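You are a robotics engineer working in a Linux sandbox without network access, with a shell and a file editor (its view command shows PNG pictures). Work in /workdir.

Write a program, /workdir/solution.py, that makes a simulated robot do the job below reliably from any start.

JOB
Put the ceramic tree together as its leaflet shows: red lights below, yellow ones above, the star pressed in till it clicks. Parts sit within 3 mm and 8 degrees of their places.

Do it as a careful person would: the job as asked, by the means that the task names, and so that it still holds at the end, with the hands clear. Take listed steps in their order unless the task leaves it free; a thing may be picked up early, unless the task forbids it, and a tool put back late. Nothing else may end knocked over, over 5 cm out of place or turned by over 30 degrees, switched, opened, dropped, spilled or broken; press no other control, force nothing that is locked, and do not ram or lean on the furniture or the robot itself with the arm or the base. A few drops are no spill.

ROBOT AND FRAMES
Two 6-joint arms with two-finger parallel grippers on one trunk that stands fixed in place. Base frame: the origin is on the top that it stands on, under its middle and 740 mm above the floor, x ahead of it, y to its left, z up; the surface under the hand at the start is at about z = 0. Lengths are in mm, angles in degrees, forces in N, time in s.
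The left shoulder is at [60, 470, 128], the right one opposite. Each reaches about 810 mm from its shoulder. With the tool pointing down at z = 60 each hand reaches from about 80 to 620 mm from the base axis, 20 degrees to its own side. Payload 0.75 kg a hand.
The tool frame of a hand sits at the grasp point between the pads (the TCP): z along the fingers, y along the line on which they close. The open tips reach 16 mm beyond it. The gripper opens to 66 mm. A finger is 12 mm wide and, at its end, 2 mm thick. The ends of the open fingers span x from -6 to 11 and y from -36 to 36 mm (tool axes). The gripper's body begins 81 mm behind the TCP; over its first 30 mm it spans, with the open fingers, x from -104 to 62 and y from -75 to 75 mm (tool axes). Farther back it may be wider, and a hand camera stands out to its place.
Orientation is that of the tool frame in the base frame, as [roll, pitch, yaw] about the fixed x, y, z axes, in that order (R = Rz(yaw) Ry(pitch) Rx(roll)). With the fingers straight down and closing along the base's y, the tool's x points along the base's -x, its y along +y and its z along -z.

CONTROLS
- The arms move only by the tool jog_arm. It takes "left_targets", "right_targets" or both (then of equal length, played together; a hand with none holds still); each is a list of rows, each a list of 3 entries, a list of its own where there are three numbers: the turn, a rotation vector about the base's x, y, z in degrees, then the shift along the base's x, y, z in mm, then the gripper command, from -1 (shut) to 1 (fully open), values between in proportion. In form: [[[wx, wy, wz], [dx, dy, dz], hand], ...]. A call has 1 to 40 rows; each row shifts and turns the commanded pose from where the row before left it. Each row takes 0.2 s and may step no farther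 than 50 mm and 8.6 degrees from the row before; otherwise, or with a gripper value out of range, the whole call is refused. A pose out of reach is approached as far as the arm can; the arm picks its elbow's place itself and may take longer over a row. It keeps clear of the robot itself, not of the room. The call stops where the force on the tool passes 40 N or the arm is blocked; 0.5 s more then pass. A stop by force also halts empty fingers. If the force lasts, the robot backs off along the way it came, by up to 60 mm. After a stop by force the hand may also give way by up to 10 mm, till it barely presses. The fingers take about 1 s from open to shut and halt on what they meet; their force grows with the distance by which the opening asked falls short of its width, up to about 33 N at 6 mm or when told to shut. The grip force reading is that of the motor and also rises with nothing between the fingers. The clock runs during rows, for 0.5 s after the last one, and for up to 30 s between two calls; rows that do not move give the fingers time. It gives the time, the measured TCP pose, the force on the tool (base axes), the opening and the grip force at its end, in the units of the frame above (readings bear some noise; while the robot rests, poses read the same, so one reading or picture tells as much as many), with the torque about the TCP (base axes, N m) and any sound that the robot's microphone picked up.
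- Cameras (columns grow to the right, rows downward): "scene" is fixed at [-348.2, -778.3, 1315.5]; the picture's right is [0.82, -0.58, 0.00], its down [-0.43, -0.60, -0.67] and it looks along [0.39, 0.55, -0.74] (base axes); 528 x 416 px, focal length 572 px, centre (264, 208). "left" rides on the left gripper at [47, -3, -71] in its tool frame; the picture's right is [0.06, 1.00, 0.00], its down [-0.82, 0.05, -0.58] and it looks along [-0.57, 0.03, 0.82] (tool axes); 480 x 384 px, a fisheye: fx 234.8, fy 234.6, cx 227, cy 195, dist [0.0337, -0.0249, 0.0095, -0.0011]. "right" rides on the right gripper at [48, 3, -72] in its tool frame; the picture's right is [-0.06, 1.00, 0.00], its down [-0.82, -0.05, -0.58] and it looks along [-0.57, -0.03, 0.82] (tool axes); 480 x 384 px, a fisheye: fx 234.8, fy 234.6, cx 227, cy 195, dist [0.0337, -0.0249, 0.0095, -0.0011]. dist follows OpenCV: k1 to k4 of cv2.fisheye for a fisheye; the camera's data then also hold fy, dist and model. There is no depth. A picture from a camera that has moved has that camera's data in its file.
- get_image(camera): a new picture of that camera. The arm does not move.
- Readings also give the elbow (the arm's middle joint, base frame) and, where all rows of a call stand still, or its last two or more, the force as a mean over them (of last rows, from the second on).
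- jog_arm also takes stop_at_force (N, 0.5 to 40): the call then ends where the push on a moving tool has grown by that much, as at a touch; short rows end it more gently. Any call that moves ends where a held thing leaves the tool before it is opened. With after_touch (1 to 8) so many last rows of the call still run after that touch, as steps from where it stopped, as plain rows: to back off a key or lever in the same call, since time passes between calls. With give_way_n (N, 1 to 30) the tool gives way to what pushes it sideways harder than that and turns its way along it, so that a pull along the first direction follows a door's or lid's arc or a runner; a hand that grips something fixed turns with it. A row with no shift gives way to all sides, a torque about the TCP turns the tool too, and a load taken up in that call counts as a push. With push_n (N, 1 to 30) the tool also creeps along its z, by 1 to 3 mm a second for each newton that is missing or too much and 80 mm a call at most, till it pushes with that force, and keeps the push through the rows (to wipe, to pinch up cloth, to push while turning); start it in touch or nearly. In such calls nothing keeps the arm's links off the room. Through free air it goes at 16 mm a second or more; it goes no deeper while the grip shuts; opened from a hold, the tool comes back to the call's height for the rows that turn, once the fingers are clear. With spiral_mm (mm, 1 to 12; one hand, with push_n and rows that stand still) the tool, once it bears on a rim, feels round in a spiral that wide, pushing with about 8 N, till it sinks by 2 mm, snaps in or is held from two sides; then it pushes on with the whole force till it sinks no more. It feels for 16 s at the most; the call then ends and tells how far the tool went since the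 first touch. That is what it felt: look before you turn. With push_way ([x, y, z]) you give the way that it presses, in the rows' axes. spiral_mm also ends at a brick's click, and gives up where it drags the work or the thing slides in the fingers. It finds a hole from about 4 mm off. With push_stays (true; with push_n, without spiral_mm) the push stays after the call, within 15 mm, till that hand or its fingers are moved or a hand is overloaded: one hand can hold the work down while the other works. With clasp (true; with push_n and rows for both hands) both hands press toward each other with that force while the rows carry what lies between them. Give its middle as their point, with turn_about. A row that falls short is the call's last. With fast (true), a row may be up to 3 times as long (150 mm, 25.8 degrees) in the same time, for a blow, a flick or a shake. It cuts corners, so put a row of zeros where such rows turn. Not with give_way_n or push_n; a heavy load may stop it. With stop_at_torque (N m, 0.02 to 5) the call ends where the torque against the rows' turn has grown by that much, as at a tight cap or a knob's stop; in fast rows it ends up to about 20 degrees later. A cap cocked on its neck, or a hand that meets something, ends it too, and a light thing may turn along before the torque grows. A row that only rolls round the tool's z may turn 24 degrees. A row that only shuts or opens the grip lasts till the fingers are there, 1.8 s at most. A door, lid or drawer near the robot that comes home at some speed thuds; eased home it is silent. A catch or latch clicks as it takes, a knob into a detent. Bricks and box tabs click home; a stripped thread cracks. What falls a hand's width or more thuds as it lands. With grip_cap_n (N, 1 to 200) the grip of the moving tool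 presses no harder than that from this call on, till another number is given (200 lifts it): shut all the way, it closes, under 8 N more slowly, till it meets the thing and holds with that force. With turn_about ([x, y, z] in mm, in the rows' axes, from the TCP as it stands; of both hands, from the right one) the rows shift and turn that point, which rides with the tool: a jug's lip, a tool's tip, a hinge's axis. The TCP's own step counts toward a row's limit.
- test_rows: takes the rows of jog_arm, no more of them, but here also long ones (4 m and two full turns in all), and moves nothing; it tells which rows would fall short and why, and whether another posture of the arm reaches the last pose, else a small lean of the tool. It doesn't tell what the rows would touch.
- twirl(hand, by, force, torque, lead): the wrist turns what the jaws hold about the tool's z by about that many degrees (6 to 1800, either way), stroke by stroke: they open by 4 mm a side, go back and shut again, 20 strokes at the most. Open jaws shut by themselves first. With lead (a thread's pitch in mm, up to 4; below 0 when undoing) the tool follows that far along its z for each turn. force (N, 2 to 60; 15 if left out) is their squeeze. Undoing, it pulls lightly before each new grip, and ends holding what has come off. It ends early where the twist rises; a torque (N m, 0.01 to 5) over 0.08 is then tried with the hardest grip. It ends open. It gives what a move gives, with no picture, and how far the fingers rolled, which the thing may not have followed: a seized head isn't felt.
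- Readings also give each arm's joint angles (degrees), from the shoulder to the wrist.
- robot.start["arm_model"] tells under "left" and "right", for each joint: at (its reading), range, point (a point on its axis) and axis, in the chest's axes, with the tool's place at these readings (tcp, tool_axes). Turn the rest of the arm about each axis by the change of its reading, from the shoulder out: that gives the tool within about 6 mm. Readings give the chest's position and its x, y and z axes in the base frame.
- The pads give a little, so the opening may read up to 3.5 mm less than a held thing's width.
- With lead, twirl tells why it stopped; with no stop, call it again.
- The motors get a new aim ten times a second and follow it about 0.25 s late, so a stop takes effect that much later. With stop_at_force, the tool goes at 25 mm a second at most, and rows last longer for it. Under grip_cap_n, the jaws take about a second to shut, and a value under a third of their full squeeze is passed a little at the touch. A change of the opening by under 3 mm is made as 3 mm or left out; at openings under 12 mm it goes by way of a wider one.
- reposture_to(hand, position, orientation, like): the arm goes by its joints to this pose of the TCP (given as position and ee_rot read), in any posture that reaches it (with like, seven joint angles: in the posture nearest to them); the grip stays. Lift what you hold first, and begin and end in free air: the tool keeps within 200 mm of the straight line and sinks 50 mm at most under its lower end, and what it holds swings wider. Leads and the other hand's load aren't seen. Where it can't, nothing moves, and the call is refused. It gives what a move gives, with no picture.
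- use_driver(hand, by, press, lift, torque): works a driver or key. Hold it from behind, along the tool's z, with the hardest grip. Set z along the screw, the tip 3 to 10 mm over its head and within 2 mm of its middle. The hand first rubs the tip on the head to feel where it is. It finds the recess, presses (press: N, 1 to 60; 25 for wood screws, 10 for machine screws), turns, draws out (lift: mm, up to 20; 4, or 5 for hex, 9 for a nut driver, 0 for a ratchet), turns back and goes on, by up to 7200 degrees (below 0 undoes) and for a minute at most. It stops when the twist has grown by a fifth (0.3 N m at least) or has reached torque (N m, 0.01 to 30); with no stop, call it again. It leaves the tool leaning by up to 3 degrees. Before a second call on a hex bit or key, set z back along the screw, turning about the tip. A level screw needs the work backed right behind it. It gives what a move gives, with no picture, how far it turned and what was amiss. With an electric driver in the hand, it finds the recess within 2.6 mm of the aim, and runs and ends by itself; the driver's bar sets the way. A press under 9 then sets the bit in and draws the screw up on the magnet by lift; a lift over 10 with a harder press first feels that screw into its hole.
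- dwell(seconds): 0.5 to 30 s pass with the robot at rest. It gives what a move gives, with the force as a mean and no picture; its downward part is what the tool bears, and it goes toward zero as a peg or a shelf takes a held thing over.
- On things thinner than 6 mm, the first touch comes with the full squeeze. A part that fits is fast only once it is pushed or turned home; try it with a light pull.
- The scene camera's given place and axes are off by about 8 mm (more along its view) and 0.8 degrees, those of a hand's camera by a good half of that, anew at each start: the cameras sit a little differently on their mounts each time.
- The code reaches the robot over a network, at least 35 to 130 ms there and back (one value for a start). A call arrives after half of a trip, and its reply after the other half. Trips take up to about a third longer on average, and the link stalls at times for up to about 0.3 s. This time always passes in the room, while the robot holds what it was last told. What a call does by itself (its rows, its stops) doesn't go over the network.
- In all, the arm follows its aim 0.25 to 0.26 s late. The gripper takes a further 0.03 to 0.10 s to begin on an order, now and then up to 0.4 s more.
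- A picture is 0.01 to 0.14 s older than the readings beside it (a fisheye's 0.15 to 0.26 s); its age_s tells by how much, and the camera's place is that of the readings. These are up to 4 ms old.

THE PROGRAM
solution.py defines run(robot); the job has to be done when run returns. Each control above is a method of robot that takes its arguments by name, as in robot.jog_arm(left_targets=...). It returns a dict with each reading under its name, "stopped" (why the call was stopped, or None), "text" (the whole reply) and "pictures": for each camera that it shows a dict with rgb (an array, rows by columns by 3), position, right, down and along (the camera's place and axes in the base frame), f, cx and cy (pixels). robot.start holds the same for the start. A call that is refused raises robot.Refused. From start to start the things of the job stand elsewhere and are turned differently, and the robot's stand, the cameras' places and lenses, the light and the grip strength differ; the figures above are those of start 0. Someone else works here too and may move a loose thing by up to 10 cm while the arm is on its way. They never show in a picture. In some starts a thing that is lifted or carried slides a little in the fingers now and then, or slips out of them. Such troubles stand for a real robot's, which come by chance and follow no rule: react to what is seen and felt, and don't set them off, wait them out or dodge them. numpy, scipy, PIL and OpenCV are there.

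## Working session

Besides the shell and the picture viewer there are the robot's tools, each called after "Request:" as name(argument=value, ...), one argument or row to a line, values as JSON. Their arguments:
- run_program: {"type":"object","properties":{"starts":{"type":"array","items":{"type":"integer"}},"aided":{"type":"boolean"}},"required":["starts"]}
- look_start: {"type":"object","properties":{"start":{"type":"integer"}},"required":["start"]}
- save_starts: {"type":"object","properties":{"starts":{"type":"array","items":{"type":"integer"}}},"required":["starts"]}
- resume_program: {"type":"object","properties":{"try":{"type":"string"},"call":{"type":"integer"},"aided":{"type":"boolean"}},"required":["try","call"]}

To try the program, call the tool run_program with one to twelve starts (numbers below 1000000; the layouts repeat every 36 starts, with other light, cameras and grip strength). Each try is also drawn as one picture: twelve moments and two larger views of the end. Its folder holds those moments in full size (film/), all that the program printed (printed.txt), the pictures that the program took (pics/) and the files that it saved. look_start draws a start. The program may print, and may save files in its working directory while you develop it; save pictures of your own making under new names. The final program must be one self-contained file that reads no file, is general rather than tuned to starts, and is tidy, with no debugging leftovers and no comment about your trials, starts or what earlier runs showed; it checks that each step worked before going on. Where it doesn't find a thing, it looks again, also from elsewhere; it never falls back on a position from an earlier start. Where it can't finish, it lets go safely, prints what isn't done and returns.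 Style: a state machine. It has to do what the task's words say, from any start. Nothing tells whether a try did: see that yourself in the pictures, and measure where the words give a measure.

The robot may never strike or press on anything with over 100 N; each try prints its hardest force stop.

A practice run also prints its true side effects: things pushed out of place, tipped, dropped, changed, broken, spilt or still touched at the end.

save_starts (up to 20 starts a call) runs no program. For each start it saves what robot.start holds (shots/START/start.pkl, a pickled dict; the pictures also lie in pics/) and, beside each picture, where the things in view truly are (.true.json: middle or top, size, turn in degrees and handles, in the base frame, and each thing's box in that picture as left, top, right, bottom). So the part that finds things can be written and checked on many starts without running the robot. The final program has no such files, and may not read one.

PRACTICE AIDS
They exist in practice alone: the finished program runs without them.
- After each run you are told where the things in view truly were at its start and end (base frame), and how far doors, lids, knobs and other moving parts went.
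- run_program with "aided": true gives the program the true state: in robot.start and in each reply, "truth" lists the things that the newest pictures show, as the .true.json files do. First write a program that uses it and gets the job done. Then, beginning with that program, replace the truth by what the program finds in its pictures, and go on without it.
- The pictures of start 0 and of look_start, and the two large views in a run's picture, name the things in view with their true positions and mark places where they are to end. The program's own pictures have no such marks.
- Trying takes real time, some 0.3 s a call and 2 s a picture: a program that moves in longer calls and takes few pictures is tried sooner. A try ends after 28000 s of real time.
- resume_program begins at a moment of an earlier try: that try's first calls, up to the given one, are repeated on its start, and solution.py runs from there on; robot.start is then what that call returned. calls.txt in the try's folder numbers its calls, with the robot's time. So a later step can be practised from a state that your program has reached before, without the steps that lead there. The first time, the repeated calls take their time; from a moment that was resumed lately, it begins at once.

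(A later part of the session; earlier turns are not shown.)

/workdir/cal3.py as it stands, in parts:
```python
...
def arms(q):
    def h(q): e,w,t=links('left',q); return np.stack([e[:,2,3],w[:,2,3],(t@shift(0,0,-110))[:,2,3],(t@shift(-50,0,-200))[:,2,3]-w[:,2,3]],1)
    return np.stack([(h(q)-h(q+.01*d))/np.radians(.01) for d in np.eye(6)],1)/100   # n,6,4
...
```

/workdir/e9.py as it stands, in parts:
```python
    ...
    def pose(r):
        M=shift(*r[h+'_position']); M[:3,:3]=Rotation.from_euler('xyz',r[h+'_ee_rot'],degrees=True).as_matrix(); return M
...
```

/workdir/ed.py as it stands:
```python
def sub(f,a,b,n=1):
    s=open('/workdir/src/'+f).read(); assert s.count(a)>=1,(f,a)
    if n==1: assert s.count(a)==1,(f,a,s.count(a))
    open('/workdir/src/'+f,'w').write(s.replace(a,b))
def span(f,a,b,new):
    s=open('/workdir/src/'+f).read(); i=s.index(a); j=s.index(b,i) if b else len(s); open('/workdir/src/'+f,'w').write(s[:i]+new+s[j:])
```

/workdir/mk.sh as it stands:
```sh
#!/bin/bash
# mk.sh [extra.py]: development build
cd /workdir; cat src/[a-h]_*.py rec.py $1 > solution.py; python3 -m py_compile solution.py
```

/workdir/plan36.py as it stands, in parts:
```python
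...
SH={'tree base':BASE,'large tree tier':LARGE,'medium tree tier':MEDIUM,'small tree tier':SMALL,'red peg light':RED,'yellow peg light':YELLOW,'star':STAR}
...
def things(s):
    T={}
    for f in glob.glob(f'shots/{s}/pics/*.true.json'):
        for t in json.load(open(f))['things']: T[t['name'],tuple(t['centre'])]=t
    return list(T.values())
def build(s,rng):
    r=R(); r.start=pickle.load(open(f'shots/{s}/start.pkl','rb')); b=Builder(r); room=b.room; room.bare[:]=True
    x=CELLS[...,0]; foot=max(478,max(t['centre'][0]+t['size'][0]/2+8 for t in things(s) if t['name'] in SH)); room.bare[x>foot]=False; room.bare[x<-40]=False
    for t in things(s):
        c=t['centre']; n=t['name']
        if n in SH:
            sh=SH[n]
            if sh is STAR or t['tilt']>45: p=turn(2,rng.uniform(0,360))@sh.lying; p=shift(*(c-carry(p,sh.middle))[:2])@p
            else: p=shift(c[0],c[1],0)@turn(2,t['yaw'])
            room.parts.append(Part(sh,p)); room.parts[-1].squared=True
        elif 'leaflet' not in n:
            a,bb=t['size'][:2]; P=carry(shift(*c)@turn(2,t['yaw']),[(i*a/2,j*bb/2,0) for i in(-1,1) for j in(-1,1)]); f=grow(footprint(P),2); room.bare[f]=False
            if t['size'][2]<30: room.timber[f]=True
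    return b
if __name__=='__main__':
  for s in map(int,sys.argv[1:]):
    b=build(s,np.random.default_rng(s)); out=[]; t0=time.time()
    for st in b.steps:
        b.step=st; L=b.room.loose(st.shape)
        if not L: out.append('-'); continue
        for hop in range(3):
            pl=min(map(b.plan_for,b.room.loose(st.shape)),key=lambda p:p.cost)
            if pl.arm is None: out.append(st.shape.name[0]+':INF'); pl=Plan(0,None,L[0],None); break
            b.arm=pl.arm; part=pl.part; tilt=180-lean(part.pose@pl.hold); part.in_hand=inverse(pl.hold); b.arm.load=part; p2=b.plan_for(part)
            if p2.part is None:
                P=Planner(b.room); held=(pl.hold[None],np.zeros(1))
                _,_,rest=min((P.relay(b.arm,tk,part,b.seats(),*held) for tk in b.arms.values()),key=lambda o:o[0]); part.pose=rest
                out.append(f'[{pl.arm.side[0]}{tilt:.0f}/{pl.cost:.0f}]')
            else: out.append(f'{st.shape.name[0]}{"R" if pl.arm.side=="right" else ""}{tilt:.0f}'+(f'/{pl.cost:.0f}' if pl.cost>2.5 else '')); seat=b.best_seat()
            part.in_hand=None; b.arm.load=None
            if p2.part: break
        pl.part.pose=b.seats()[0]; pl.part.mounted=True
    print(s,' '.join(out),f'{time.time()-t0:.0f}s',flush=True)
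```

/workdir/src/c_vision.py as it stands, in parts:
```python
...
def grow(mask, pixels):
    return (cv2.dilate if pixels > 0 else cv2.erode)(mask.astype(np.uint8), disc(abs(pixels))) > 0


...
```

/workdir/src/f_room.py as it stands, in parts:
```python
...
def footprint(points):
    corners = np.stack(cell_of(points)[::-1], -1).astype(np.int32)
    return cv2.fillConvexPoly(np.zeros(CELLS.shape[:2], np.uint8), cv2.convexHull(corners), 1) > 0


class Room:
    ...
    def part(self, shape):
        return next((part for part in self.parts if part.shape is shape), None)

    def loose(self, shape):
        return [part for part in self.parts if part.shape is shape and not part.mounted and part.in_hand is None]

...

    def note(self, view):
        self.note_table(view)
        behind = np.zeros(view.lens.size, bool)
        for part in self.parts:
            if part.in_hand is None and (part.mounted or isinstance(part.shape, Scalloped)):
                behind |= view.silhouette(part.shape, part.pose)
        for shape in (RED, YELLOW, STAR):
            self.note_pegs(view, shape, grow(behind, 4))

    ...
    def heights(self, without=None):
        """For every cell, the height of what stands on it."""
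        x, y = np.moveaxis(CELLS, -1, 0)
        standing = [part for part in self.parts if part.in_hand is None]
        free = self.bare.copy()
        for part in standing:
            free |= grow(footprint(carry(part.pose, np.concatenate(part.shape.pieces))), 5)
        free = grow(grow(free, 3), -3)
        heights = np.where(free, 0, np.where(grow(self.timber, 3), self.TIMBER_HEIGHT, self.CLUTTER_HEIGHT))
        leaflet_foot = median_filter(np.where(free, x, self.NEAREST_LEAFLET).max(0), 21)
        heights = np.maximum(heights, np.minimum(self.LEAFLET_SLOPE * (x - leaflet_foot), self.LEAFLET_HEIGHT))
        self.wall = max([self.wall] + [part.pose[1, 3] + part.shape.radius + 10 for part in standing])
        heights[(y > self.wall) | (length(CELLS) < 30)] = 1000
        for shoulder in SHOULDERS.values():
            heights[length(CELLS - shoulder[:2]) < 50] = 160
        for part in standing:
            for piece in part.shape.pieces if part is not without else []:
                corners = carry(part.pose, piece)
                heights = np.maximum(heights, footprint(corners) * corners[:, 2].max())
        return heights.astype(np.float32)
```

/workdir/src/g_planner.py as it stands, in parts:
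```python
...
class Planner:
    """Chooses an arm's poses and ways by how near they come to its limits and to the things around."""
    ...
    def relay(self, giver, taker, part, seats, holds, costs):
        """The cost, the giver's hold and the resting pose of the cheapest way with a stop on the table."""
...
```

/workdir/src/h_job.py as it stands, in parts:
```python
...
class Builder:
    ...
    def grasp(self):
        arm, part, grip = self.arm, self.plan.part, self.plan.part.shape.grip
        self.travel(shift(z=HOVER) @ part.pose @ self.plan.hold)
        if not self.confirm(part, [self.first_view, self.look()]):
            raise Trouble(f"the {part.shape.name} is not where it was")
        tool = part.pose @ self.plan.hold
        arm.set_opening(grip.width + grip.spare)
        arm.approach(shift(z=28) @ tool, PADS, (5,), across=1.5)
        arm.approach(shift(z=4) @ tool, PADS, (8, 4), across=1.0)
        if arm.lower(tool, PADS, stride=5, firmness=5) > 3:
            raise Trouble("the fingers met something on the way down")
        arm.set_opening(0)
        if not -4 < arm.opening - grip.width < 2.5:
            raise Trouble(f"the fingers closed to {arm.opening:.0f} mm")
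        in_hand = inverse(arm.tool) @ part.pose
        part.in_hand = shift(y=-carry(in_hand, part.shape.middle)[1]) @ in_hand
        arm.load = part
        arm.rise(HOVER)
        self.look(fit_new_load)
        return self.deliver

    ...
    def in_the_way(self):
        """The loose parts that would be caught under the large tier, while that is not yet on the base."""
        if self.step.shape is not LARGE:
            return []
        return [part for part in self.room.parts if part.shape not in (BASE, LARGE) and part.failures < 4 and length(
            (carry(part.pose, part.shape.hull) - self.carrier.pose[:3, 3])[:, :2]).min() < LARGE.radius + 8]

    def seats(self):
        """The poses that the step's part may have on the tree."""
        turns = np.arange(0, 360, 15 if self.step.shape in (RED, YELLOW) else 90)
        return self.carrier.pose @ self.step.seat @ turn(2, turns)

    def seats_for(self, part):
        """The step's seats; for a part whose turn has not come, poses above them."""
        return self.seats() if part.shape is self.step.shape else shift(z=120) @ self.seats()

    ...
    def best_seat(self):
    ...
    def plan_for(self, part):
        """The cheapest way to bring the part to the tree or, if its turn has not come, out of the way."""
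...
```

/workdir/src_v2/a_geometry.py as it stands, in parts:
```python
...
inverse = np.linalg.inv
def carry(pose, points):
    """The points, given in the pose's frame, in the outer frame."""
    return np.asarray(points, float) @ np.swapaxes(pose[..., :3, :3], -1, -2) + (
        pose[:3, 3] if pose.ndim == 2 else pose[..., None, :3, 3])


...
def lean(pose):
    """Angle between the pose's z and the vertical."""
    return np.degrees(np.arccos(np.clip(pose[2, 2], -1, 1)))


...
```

```bash
cd /workdir; export OMP_NUM_THREADS=1 OPENBLAS_NUM_THREADS=1; python3 - <<'E'
from ed import *
sub('f_room.py','''    def note(self, view):''','''    def ground_of(self, part):
        """The cells under the part and around it."""
        return grow(footprint(carry(part.pose, part.shape.hull)), 5)

    def note(self, view):''')
sub('f_room.py','free |= grow(footprint(carry(part.pose, np.concatenate(part.shape.pieces))), 5)','free |= self.ground_of(part)')
sub('h_job.py','''        arm.load = part
''','''        arm.load = part
        self.room.bare |= self.room.ground_of(part)
''')
s=open('plan36.py').read(); s=s[:s.index("if __name__")].replace("foot=max(478,max(t['centre'][0]+t['size'][0]/2+8 for t in things(s) if t['name'] in SH))","foot=max(560,max(t['centre'][0]+t['size'][0]/2+25 for t in things(s) if t['name'] in SH))")+'''if __name__=='__main__':
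  for s in map(int,sys.argv[1:]):
    b=build(s,np.random.default_rng(s)); out=[]; t0=time.time()
    for st in b.steps:
        b.step=st; L=b.room.loose(st.shape)
        if not L: out.append('-'); continue
        for hop in range(6):
            plans=[p for p in map(b.plan_for,b.in_the_way()) if p.arm]
            pl=min(plans or map(b.plan_for,b.room.loose(st.shape)),key=lambda p:p.cost)
            if pl.arm is None: out.append(st.shape.name[0]+':INF'); break
            b.arm=pl.arm; part=pl.part; tilt=180-lean(part.pose@pl.hold); part.in_hand=inverse(pl.hold); b.arm.load=part; p2=b.plan_for(part)
            if not p2.direct:
                P=Planner(b.room); held=(pl.hold[None],np.zeros(1))
                _,_,rest=min((P.relay(b.arm,tk,part,b.seats_for(part),*held) for tk in b.arms.values()),key=lambda o:o[0]); part.pose=rest; part.set_downs+=1
                out.append(f'[{part.shape.name[:3]}{pl.arm.side[0]}{tilt:.0f}/{pl.cost:.0f}]')
            else: out.append(f'{st.shape.name[0]}{"R" if pl.arm.side=="right" else ""}{tilt:.0f}'+(f'/{pl.cost:.0f}' if pl.cost>5.5 else '')); seat=b.best_seat()
            part.in_hand=None; b.arm.load=None
            if p2.direct: break
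        pl.part.pose=b.seats()[0]; pl.part.mounted=True
    print(s,' '.join(out),flush=True)
'''
open('plan36.py','w').write(s)
E
(python3 plan36.py $(seq 0 17) > tmp/p1 2>&1 &  python3 plan36.py $(seq 18 35) > tmp/p2 2>&1; wait); cat tmp/p1 tmp/p2
```

```text
0 [yell0/6] l0 r0 r0 r20 r40 m30 y12 y12 y30 y30/6 s0 sR15
1 l0 r0 r0 r12 r30 m12 y12 y0 y12 yR40 s0 sR15
2 l0 r0 r12 r25 - m0 y12 y12 y30 y30 s0 s30
3 [yell0/7] l0 r12 r12 r12 rR25 mR30 y0 y12 y30 y30/6 s0 sR30
4 l0 r0 r0 r12 r20 m12 y30 y0 y40 yR40/6 s0 sR30
5 l0 r0 r12 r0 - mR30 y0 y30 y0 yR30 s0 sR30
6 l0 r0 r0 r0 r12 m0 y12 y12 y12 - s0 [stal50/8] s30
7 l0 r0 r12 r40 [redr0/8] r0 m30 y0 y30 y0 y30 s0 [stal15/8] s30
8 l0 r0 r12 r20 r40 m20 y12 y30 y30 y12 s0 sR30
9 [yell0/7] [star0/12] l0 r0 r0 r12 r20 mR40 y12 y12 y30 - s0 sR30
10 [smal0/6] l0 r12 r0 r20 r12 m30 y12 y30 y30 yR30 s0 sR30
11 l0 r12 r0 r12 r0 m0 y12 y12 y20/6 y40 s0 [star0/7] s30
12 l0 r0 r0 r12 r30 m12 y12 y12 y40/6 y40 s0 s15
13 [smal0/6] l0 r12 r0 r0 r25 m20 y0 y0 y40 [yelr0/9] y30 s0 s30
14 l0 r12 r0 r12 rR20 mR12 y12 y12 y20 y12 s0 [star15/9] s30
15 l0 r0 r12 r0 r12 m12 y30 y12 y12 y30 s0 s30
16 l0 r0 r12 r30 r0 m0 y0 y30 y25/6 - s0 sR30
17 l0 r0 - - - m0 y12 y30 y30/6 - s0 s30
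18 l0 r12 r0 r20 - m0 y0 y12 y12 - s0 s30
19 l0 r20 [redr0/8] r0 [redr0/8] r0 - m20 y12 y30 y40 [yelr0/8] y12 s0 s30
20 l12 r0 r12 r12 r20/6 m0 y30 y12 y12 - s0 s30
21 l0 r12 r0 r0 rR12 m12 y30 y0 y30 yR30 s0 sR30/16
22 [smal0/6] [redl0/6] l0 r0 r0 r12 r12 mR40 y30 yR30 y12/8 - s0 s15
23 l0 r0 r0 r0 rR30 m40 y12 y30 y12 yR30 s0 s40
24 l0 r12 r0 r40 [redr0/8] r0 m30 y0 y30 y0 - s0 s30
25 l0 r0 r0 r12 r12 m0 y0 y30 y30 y30 s0 s30
26 l0 rR0 r0 r0 rR12 mR30 y12 y12 y30 y30 s0 s15
27 l0 r0 r20 r0 rR30/6 mR30 y12 y12 y30 y0 s0 sR0/8
28 l0 r20 r12 rR30 [redr0/8] r0 m12 y0 y30 y12 y30 s0 sR15
29 l12 r0 r0 r0 r12 m12 y30 y30 y12 y30 s0 [star0/7] s30
30 l0 r12 r12 r30 r12 m12 y12 y30 y30 y40/6 s0 s30
31 l0 r0 r0 r0 r0 m0 y12 y12 y30 y12 s0 s15
32 l0 r12 r30 rR12 r20 m20 y12 y0 y30 y12 s0 s30
33 [redl0/6] l0 r0 r12 rR40 r40/14 m12 y30 y0 y20/7 - s0 sR15
34 l0 r0 r12 [redr12/8] r12 - mR40 y12 y30 [yelr0/9] y30 yR30 s0 sR30
35 [redl0/6] l0 r0 r0 r12 rR30 mR40 y0 y12 y40 yR30 s0 s30/6
```

```bash
cd /workdir; ./mk.sh
```

```text
(no output)
```

Request:
run_program(
  starts=[9,22,7,34,2],
  aided=true,
)

```text
start 9: the program ran to its end; ended at 1092 s after 598 calls; force stops 0; side effects: none; picture: runs/020_start9/film.png
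truly, at the start (base frame, mm): tree base middle [335.0, 100.0, 26.0], turned -90.0 degrees; large tree tier middle [238.0, 376.0, 33.0], turned 73.0 degrees; red peg light middle [490.0, 156.0, 19.0], turned -43.0 degrees; red peg light middle [159.0, -149.0, 19.0], turned -137.0 degrees; red peg light middle [456.0, 129.0, 19.0], turned 14.0 degrees; red peg light middle [153.0, -57.0, 19.0], turned 8.0 degrees; medium tree tier middle [451.0, -148.0, 31.0], turned 58.0 degrees; yellow peg light middle [474.0, 45.0, 19.0], turned -15.0 degrees; yellow peg light middle [246.0, 103.0, 19.0], turned 86.0 degrees; yellow peg light middle [213.0, 41.0, 19.0], turned -87.0 degrees; small tree tier middle [490.0, 252.0, 30.0], turned 127.0 degrees; star middle [340.0, -15.0, 6.0], turned 99.0 degrees; peg block middle [290.0, -125.0, 8.0], turned -90.0 degrees; long brown ray middle [286.0, -366.0, 14.0], turned 88.0 degrees; long brown ray middle [379.0, -366.0, 14.0], turned 90.0 degrees; short teal ray middle [332.0, -380.0, 14.0], turned 88.0 degrees
truly, at the end (base frame, mm): tree base middle [335.0, 100.0, 26.0], turned -90.0 degrees; large tree tier middle [335.0, 100.0, 69.0], turned -90.0 degrees; red peg light middle [335.0, 179.0, 72.0], turned -48.0 degrees; red peg light middle [334.0, 20.0, 72.0], turned 1.0 degrees; red peg light middle [414.0, 99.0, 72.0], turned -8.0 degrees; red peg light middle [255.0, 100.0, 72.0], turned -64.0 degrees; medium tree tier middle [335.0, 99.0, 117.0], turned 179.0 degrees; yellow peg light middle [296.0, 63.0, 122.0], turned -53.0 degrees; yellow peg light middle [371.0, 61.0, 122.0], turned -73.0 degrees; yellow peg light middle [373.0, 136.0, 122.0], turned -60.0 degrees; small tree tier middle [335.0, 100.0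, 162.0], turned 89.0 degrees; star middle [335.0, 100.0, 211.0], turned -1.0 degrees; short teal ray middle [332.0, -380.0, 14.0], turned 88.0 degrees; long brown ray middle [286.0, -366.0, 14.0], turned 88.0 degrees; clock back middle [366.0, -630.0, 28.0], turned -90.0 degrees; long brown ray middle [379.0, -366.0, 14.0], turned 90.0 degrees
small tier: the left arm stopped: stopped in row 5 (left hand): the held thing left the tool; the commanded pose is now the measured one
the small tier has slipped out of the fingers
The tree is put together.

start 22: the program ran to its end; ended at 1110 s after 600 calls; force stops 0; side effects: none; picture: runs/020_start22/film.png
truly, at the start (base frame, mm): tree base middle [262.0, 144.0, 26.0], turned 84.0 degrees; large tree tier middle [269.0, 416.0, 33.0], turned 118.0 degrees; red peg light middle [143.0, 169.0, 19.0], turned -136.0 degrees; red peg light middle [219.0, 257.0, 19.0], turned 100.0 degrees; red peg light middle [272.0, 41.0, 19.0], turned 145.0 degrees; red peg light middle [172.0, 25.0, 19.0], turned -81.0 degrees; medium tree tier middle [369.0, -161.0, 31.0], turned -25.0 degrees; yellow peg light middle [218.0, -123.0, 25.0], turned 85.0 degrees; yellow peg light middle [141.0, 94.0, 19.0], turned -144.0 degrees; yellow peg light middle [236.0, -267.0, 19.0], turned 101.0 degrees; small tree tier middle [393.0, 146.0, 30.0], turned -78.0 degrees; star middle [336.0, -37.0, 6.0], turned 91.0 degrees; peg block middle [199.0, -131.0, 8.0], turned -90.0 degrees; tree leaflet middle [574.0, 80.0, 133.0], turned -90.0 degrees; long brown ray middle [373.0, -366.0, 14.0], turned 92.0 degrees; long brown ray middle [279.0, -366.0, 14.0], turned 90.0 degrees
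truly, at the end (base frame, mm): tree base middle [262.0, 144.0, 26.0], turned 84.0 degrees; large tree tier middle [263.0, 143.0, 69.0], turned 85.0 degrees; red peg light middle [341.0, 136.0, 72.0], turned -124.0 degrees; red peg light middle [270.0, 222.0, 72.0], turned 87.0 degrees; red peg light middle [255.0, 64.0, 72.0], turned 136.0 degrees; red peg light middle [184.0, 151.0, 72.0], turned -146.0 degrees; medium tree tier middle [263.0, 143.0, 117.0], turned 87.0 degrees; yellow peg light middle [227.0, 183.0, 122.0], turned 30.0 degrees; yellow peg light middle [302.0, 179.0, 122.0], turned 69.0 degrees; yellow peg light middle [298.0, 104.0, 122.0], turned -3.0 degrees; yellow peg light middle [223.0, 108.0, 122.0], turned 21.0 degrees; small tree tier middle [263.0, 143.0, 162.0], turned -92.0 degrees; star middle [263.0, 143.0, 211.0], turned 88.0 degrees; short teal ray middle [326.0, -380.0, 14.0], turned 90.0 degrees; long brown ray middle [279.0, -366.0, 14.0], turned 90.0 degrees; short teal ray middle [232.0, -380.0, 14.0], turned 88.0 degrees
large tier: the left arm stopped: stopped in row 12 (left hand): the held thing left the tool; the commanded pose is now the measured one
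the small tier has slipped out of the fingers
red light: cannot make out the large tier under it
medium tier: the right arm stopped: stopped in row 5 (right hand): the held thing left the tool; the commanded pose is now the measured one
the medium tier has slipped out of the fingers
star: the star is not where it was
star: the left arm stopped: stopped in row 17 (left hand): the arm was blocked; the commanded pose is now the measured one
star: it has not stayed in its socket
The tree is put together.

start 7: the program ran to its end; ended at 967 s after 531 calls; force stops 0; side effects: none; picture: runs/020_start7/film.png
truly, at the start (base frame, mm): tree base middle [203.0, 213.0, 26.0], turned -131.0 degrees; large tree tier middle [258.0, 484.0, 33.0], turned 126.0 degrees; red peg light middle [352.0, -211.0, 19.0], turned 28.0 degrees; red peg light middle [522.0, 69.0, 19.0], turned -16.0 degrees; red peg light middle [130.0, 24.0, 19.0], turned -44.0 degrees; red peg light middle [197.0, -224.0, 19.0], turned 140.0 degrees; medium tree tier middle [460.0, -54.0, 31.0], turned -61.0 degrees; yellow peg light middle [469.0, 131.0, 19.0], turned -94.0 degrees; yellow peg light middle [401.0, 134.0, 19.0], turned -1.0 degrees; yellow peg light middle [324.0, 89.0, 19.0], turned 122.0 degrees; yellow peg light middle [185.0, 38.0, 19.0], turned 89.0 degrees; small tree tier middle [477.0, 276.0, 30.0], turned -170.0 degrees; star middle [341.0, 149.0, 6.0], turned 95.0 degrees; peg block middle [290.0, -75.0, 8.0], turned -90.0 degrees; long brown ray middle [379.0, -316.0, 14.0], turned 90.0 degrees; long brown ray middle [285.0, -316.0, 14.0], turned 88.0 degrees
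truly, at the end (base frame, mm): large tree tier middle [203.0, 213.0, 69.0], turned 49.0 degrees; red peg light middle [144.0, 265.0, 72.0], turned -15.0 degrees; red peg light middle [151.0, 154.0, 72.0], turned 44.0 degrees; red peg light middle [255.0, 272.0, 72.0], turned 149.0 degrees; red peg light middle [263.0, 161.0, 72.0], turned 4.0 degrees; medium tree tier middle [203.0, 213.0, 117.0], turned -131.0 degrees; yellow peg light middle [207.0, 161.0, 122.0], turned -67.0 degrees; yellow peg light middle [150.0, 210.0, 122.0], turned 81.0 degrees; yellow peg light middle [200.0, 267.0, 122.0], turned -129.0 degrees; yellow peg light middle [257.0, 217.0, 122.0], turned -69.0 degrees; small tree tier middle [203.0, 213.0, 162.0], turned -131.0 degrees; star middle [203.0, 213.0, 211.0], turned -41.0 degrees; clock back middle [365.0, -580.0, 28.0], turned -90.0 degrees; short teal ray middle [332.0, -330.0, 14.0], turned 88.0 degrees; long brown ray middle [285.0, -316.0, 14.0], turned 88.0 degrees; long brown ray middle [379.0, -316.0, 14.0], turned 90.0 degrees
The tree is put together.

start 34: the program ran to its end; ended at 1310 s after 631 calls; force stops 0; side effects: none; picture: runs/020_start34/film.png
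truly, at the start (base frame, mm): tree base middle [340.0, 114.0, 26.0], turned -90.0 degrees; large tree tier middle [264.0, 347.0, 33.0], turned 9.0 degrees; red peg light middle [186.0, 112.0, 19.0], turned -84.0 degrees; red peg light middle [221.0, 93.0, 19.0], turned -133.0 degrees; red peg light middle [567.0, -184.0, 19.0], turned -163.0 degrees; medium tree tier middle [452.0, -102.0, 31.0], turned -89.0 degrees; yellow peg light middle [177.0, -204.0, 19.0], turned 75.0 degrees; yellow peg light middle [462.0, 137.0, 19.0], turned 121.0 degrees; yellow peg light middle [465.0, -263.0, 19.0], turned 52.0 degrees; yellow peg light middle [361.0, -202.0, 6.0], turned 91.0 degrees; small tree tier middle [495.0, 287.0, 30.0], turned 56.0 degrees; star middle [124.0, -13.0, 6.0], turned -95.0 degrees; peg block middle [290.0, -125.0, 8.0], turned -90.0 degrees; long brown ray middle [286.0, -366.0, 14.0], turned 88.0 degrees; long brown ray middle [379.0, -366.0, 14.0], turned 90.0 degrees; short teal ray middle [332.0, -380.0, 14.0], turned 88.0 degrees
truly, at the end (base frame, mm): tree base middle [340.0, 114.0, 26.0], turned -90.0 degrees; large tree tier middle [339.0, 113.0, 69.0], turned 0.0 degrees; red peg light middle [339.0, 192.0, 72.0], turned -64.0 degrees; red peg light middle [418.0, 114.0, 72.0], turned -62.0 degrees; red peg light middle [340.0, 34.0, 72.0], turned -16.0 degrees; medium tree tier middle [339.0, 113.0, 117.0], turned -90.0 degrees; yellow peg light middle [301.0, 75.0, 122.0], turned 177.0 degrees; yellow peg light middle [302.0, 150.0, 122.0], turned -150.0 degrees; yellow peg light middle [377.0, 75.0, 122.0], turned -116.0 degrees; yellow peg light middle [377.0, 150.0, 122.0], turned 10.0 degrees; small tree tier middle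 [339.0, 113.0, 162.0], turned 0.0 degrees; star middle [339.0, 113.0, 211.0], turned 0.0 degrees; short teal ray middle [332.0, -380.0, 14.0], turned 88.0 degrees; long brown ray middle [286.0, -366.0, 14.0], turned 88.0 degrees; clock back middle [366.0, -630.0, 28.0], turned -90.0 degrees; long brown ray middle [379.0, -366.0, 14.0], turned 90.0 degrees
large tier: the left arm stopped: stopped in row 5 (left hand): the held thing left the tool; the commanded pose is now the measured one
the large tier has slipped out of the fingers
yellow light: no hand can bring it to its place
yellow light: no hand can bring it to its place
yellow light: no hand can bring it to its place
yellow light: the right arm stopped: stopped in row 4 (right hand): the held thing left the tool; the commanded pose is now the measured one
the yellow light has slipped out of the fingers
yellow light: the yellow light is no longer where it was
small tier: the left arm stopped: stopped in row 5 (left hand): the held thing left the tool; the commanded pose is now the measured one
the small tier has slipped out of the fingers
The tree is put together.

start 2: the program ran to its end; ended at 852 s after 512 calls; force stops 0; side effects: none; picture: runs/020_start2/film.png
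truly, at the start (base frame, mm): tree base middle [314.0, 270.0, 26.0], turned -89.0 degrees; large tree tier middle [449.0, 541.0, 33.0], turned -18.0 degrees; red peg light middle [382.0, 115.0, 19.0], turned 107.0 degrees; red peg light middle [209.0, -141.0, 19.0], turned -157.0 degrees; red peg light middle [203.0, 231.0, 19.0], turned -174.0 degrees; medium tree tier middle [499.0, 149.0, 31.0], turned -91.0 degrees; yellow peg light middle [375.0, -3.0, 19.0], turned 147.0 degrees; yellow peg light middle [213.0, -47.0, 19.0], turned 173.0 degrees; yellow peg light middle [299.0, 385.0, 19.0], turned -10.0 degrees; yellow peg light middle [214.0, 81.0, 19.0], turned 46.0 degrees; small tree tier middle [476.0, 329.0, 30.0], turned -76.0 degrees; star middle [486.0, 15.0, 6.0], turned -49.0 degrees; peg block middle [290.0, 25.0, 8.0], turned -90.0 degrees; long brown ray middle [285.0, -216.0, 14.0], turned 88.0 degrees; short teal ray middle [332.0, -230.0, 14.0], turned 88.0 degrees; long brown ray middle [379.0, -216.0, 14.0], turned 90.0 degrees
truly, at the end (base frame, mm): large tree tier middle [314.0, 270.0, 69.0], turned 90.0 degrees; red peg light middle [392.0, 271.0, 72.0], turned 123.0 degrees; red peg light middle [314.0, 192.0, 72.0], turned 28.0 degrees; red peg light middle [313.0, 349.0, 72.0], turned 31.0 degrees; medium tree tier middle [313.0, 270.0, 117.0], turned -90.0 degrees; yellow peg light middle [275.0, 308.0, 122.0], turned 91.0 degrees; yellow peg light middle [351.0, 307.0, 122.0], turned 33.0 degrees; yellow peg light middle [350.0, 232.0, 122.0], turned -86.0 degrees; small tree tier middle [313.0, 270.0, 162.0], turned -90.0 degrees; star middle [313.0, 270.0, 211.0], turned -1.0 degrees; clock back middle [365.0, -480.0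, 28.0], turned -90.0 degrees; clock dial middle [445.0, -715.0, 7.0], turned -115.0 degrees; short teal ray middle [332.0, -230.0, 14.0], turned 88.0 degrees; long brown ray middle [285.0, -216.0, 14.0], turned 88.0 degrees; long brown ray middle [379.0, -216.0, 14.0], turned 90.0 degrees; short teal ray middle [426.0, -230.0, 14.0], turned 90.0 degrees
The tree is put together.
```

```bash
cd /workdir; cat > sm.sh <<'E'
#!/bin/bash
# sm.sh runs: troubles, risks and odd insertions
for r in "$@"; do echo "== $r"; grep -E '!!|risk|<[0-9]+ thud|search|set_down' runs/$r/trace.txt | sed -E 's/cpu [0-9.]* //; s/ +/ /g; s/\[gap \[[-0. ]*\]\]//; s/ light//; s/ tier//; s/\. / /g; s/\.\]/]/g; s/the (left|right) arm stopped: stopped in //' | cut -c1-170; grep -o 'slope [0-9.]* range [-0-9.]* seen [-0-9.]*' runs/$r/trace.txt | awk '{printf "%s:%s/%s ",$2,$4,$6}'; echo; done
E
chmod +x sm.sh; ./sm.sh 020_start{9,22,7,34,2}; grep -h press runs/020*/trace.txt | cut -c50-250; grep -ho '\[in [^]]*\]\]' runs/020*/trace.txt | sed -E 's/[][]/ /g' | awk '{print $2,$4,$5,$6}' | python3 -c "
import sys,numpy as np
a=np.loadtxt(sys.stdin); np.set_printoptions(precision=1,suppress=True)
for k in (0,1): b=a[k::2]; print(np.percentile(np.c_[b[:,0],np.hypot(b[:,1],b[:,2]),b[:,3]],[0,10,50,90,100],axis=0).T)"
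```

```text
== 020_start9
 55 set_down large left cost 7.4 at [108 150 75] 
 87 set_down large left cost 13.1 at [408 470 64] 
 124 stack large left cost 0.0 at [334 93 149] [risk 34] [risk 19]
 422 insert yellow left cost 10.8 at [371 135 180] [risk 69] [in 3.5 moved [0.3 0.3 0.1]] [in 8.4 moved [-0 0.2 0 ]] [slope 0.7 range 1.9 seen 2.2]
 478 grasp small left cost 0.0 at [490 255 108] !! row 5 (left hand): the held thing lef
 483 search small left cost 0.0 at [409 192 176] 
 531 stack small left cost 0.1 at [332 98 247] [risk 17]
0.3:2.0/0.5 0.7:2.0/1.3 0.3:1.9/2.2 0.5:1.9/2.4 1.3:1.9/1.7 1.9:1.9/1.2 0.7:1.9/2.2 1.2:1.9/2.8 0.6:3.5/4.1 
== 020_start22
 43 set_down large left cost 6.1 at [410 160 229] <43 thud> !! row 12 (left hand): the held thing le
 79 stack large left cost 0.0 at [272 143 150] [risk 64] [risk 51]
 212 insert red right cost 10.2 at [259 62 109] !! cannot make out the large under it
 252 grasp medium right cost 0.9 at [ 372 -156 109] !! row 5 (right hand): the held thing l
 257 search medium right cost 0.9 at [ 211 -192 187] 
 435 search small left cost 4.8 at [415 96 139] 
 475 grasp star right cost 2.1 at [353 -33 65] !! the star is not where it was
 483 search star left cost 2.1 at [426 97 156] 
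 501 set_down star left cost 9.1 at [394 465 32] !! row 17 (left hand): the arm was block
 526 insert star left cost 9.1 at [266 145 285] [risk 73] [in 4.4 moved [ 0.1 -0.4 -0 ]] [in 7.3 moved [ 0.1 -0.3 -0.1]] [slope 0.9 range 3.1 seen 3.1] <524 thud>
 533 check star left cost 9.1 at [318 90 262] [share 0.00] !! it has not stayed in its socket
0.3:2.0/5.3 0.3:2.2/1.0 0.5:2.1/2.0 1.9:2.0/1.3 1.3:1.7/2.0 0.3:2.1/3.3 1.5:2.2/0.9 1.5:1.6/2.2 0.9:3.1/3.1 0.8:3.1/3.6 
== 020_start7
 61 stack large left cost 0.0 at [202 212 149] [risk 27]
 165 set_down red right cost 8.1 at [139 -70 73] 
 384 insert yellow left cost 10.8 at [148 214 181] [risk 70] [in 4.6 moved [-0 -0.2 -0.1]] [in 7.7 moved [-0 -0.1 -0.1]] [slope 1.3 range 2.2 seen 2.2]
2.0:2.0/1.0 0.5:1.5/2.6 0.5:1.6/3.1 0.3:1.8/3.9 0.7:1.9/2.5 1.3:2.0/2.5 1.3:2.2/2.2 1.3:2.2/1.9 0.5:3.3/4.4 
== 020_start34
 41 grasp large left cost 0.0 at [271 348 110] !! row 5 (left hand): the held thing lef
 46 search large left cost 0.0 at [179 335 166] 
 79 stack large left cost 0.0 at [348 112 149] [risk 31] [risk 25]
 391 choose yellow right cost inf at [ 396 -231 62] !! no hand can bring it to its place
 397 choose yellow right cost inf at [ 397 -232 62] !! no hand can bring it to its place
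 405 choose yellow right cost inf at [ 407 -201 63] !! no hand can bring it to its place
 434 set_down yellow right cost 31.6 at [110 107 32] !! row 4 (right hand): the held thing l
 456 choose yellow left cost inf at [ 95 117 134] !! the yellow light is no longer where it was
 513 grasp small left cost 0.0 at [501 289 106] !! row 5 (left hand): the held thing lef
 518 search small left cost 0.0 at [382 217 173] 
0.5:2.0/2.9 0.7:2.1/0.9 1.7:2.0/2.3 0.0:2.1/-17.4 1.3:1.8/1.6 1.3:2.1/2.6 1.8:2.3/2.2 0.5:1.7/2.8 1.3:3.1/3.0 
== 020_start2
 61 stack large left cost 0.1 at [314 271 148] [risk 51] [risk 24]
 196 insert red left cost 8.9 at [307 351 131] [risk 69] [in 3.6 moved [0.1 0.1 0.2]] [in 7.4 moved [ 0.2 -0.2 -0 ]] [slope 0.7 range 1.9 seen 2.4]
 447 set_down star right cost 11.0 at [122 -87 61] 
0.2:2.0/-3.2 0.9:1.9/1.8 0.3:1.8/2.3 0.7:1.9/2.4 1.2:2.0/2.3 1.1:2.1/3.3 1.1:2.5/2.0 0.6:2.3/2.7 0.6:3.6/4.1 
 at [311. 275. 285.] [star fit [-1.4 -1.2 -0. ] cost 0.0] -2.0:2.5/2 -0.5:1.8/9 1.0:1.7/10 2.5:1.5/14 4.0:1.4/15 5.5:1.2/16 <502 snap> 7.0:0.2/17
 at [260. 145. 285.] [star fit None cost 0.0] -2.0:2.6/2 -0.5:1.5/4 1.0:1.4/6 2.5:1.2/9 4.0:0.7/11 5.5:0.5/14 7.0:0.3/16 <591 snap> 8.5:-0.3/16
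 at [342. 117. 287.] [star fit [-0.8  1.3  0.1] cost 0.1] -2.0:3.2/3 -0.5:1.6/4 1.0:1.5/5 2.5:1.3/7 4.0:1.3/9 5.5:1.2/12 7.0:1.0/16 8.5:0.7/16 10.0:0.5/17 <622 snap> 11.5:-0.2/17
 at [207. 219. 284.] [star fit [-2.1 -0.5  0.1] cost 0.0] -2.0:2.3/2 -0.5:1.8/4 1.0:1.4/7 2.5:1.1/11 4.0:0.9/14 <521 snap> 5.5:0.1/18
 at [334. 104. 284.] [star fit [-1.3 -1.   0. ] cost 0.0] -2.0:2.0/1 -0.5:1.9/4 1.0:1.8/6 2.5:1.6/8 4.0:1.3/10 5.5:1.2/14 7.0:1.1/15 8.5:0.9/17 10.0:1.1/10 <587 snap> 11.5:0.2/17
[[ 3.3  3.4  4.   5.2  6.6]
 [ 0.   0.1  0.3  0.5  1. ]
 [-0.9 -0.4  0.1  0.6  2. ]]
[[ 6.8  7.   7.6  8.4  9.5]
 [ 0.1  0.1  0.3  0.5  1.1]
 [-0.6 -0.3  0.1  0.5  1.9]]
```

```bash
cd /workdir; ls; wc -l src/*.py; cat mk.sh; cat sm.sh; cat tr.sh
```

```text
__pycache__
a1.py
a2.py
a3.py
a4.py
a5.py
a6.py
a7.py
a8.py
a9.py
ba1.py
ba2.py
cache.py
cal1.py
cal2.py
cal3.py
chain.py
data.py
dev.py
e1.py
e2.py
e3.py
e4.py
e5.py
e6.py
e7.py
e8.py
e9.py
ed.py
fake1.py
fing1.py
geo1.py
geo2.py
geo3.py
kin.py
lib0.py
lib1.py
m1.py
m2.py
m3.py
m4.py
m5.py
m6.py
mk.sh
montage.py
off.py
p1.py
p2.py
p3.py
pics
plan36.py
plot.py
r1.py
r2.py
r3.py
r4.py
r5.py
r6.py
r7.py
r8.py
r9.py
rec.py
replay.py
runs
shots
sm.sh
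solution.py
src
src_v1
src_v2
start0
summ.py
t1.py
t2.py
t3.py
t4.py
tl.py
tmp
tools_view.py
tr.sh
vis0.py
x1.py
  200 src/a_geometry.py
  152 src/b_shapes.py
  204 src/c_vision.py
  238 src/d_finding.py
  196 src/e_arm.py
  120 src/f_room.py
  199 src/g_planner.py
  507 src/h_job.py
 1816 total
#!/bin/bash
# mk.sh [extra.py]: development build
cd /workdir; cat src/[a-h]_*.py rec.py $1 > solution.py; python3 -m py_compile solution.py
#!/bin/bash
# sm.sh runs: troubles, risks and odd insertions
for r in "$@"; do echo "== $r"; grep -E '!!|risk|<[0-9]+ thud|search|set_down' runs/$r/trace.txt | sed -E 's/cpu [0-9.]* //; s/ +/ /g; s/\[gap \[[-0. ]*\]\]//; s/ light//; s/ tier//; s/\. / /g; s/\.\]/]/g; s/the (left|right) arm stopped: stopped in //' | cut -c1-170; grep -o 'slope [0-9.]* range [-0-9.]* seen [-0-9.]*' runs/$r/trace.txt | awk '{printf "%s:%s/%s ",$2,$4,$6}'; echo; done
#!/bin/bash
# tr.sh run from to [pattern]
grep -v -E '^ +[0-9]+ (choose|deliver)' runs/$1/trace.txt | grep -E "^ *[0-9]+ [a-z]" | awk -v a=$2 -v b=$3 '$1>=a && $1<=b' | grep -E "${4:-.}" | sed -E 's/cpu [0-9.]* //; s/ +/ /g; s/\[gap \[[-0. ]*\]\]//; s/ light//; s/ tier//' | cut -c1-200
```

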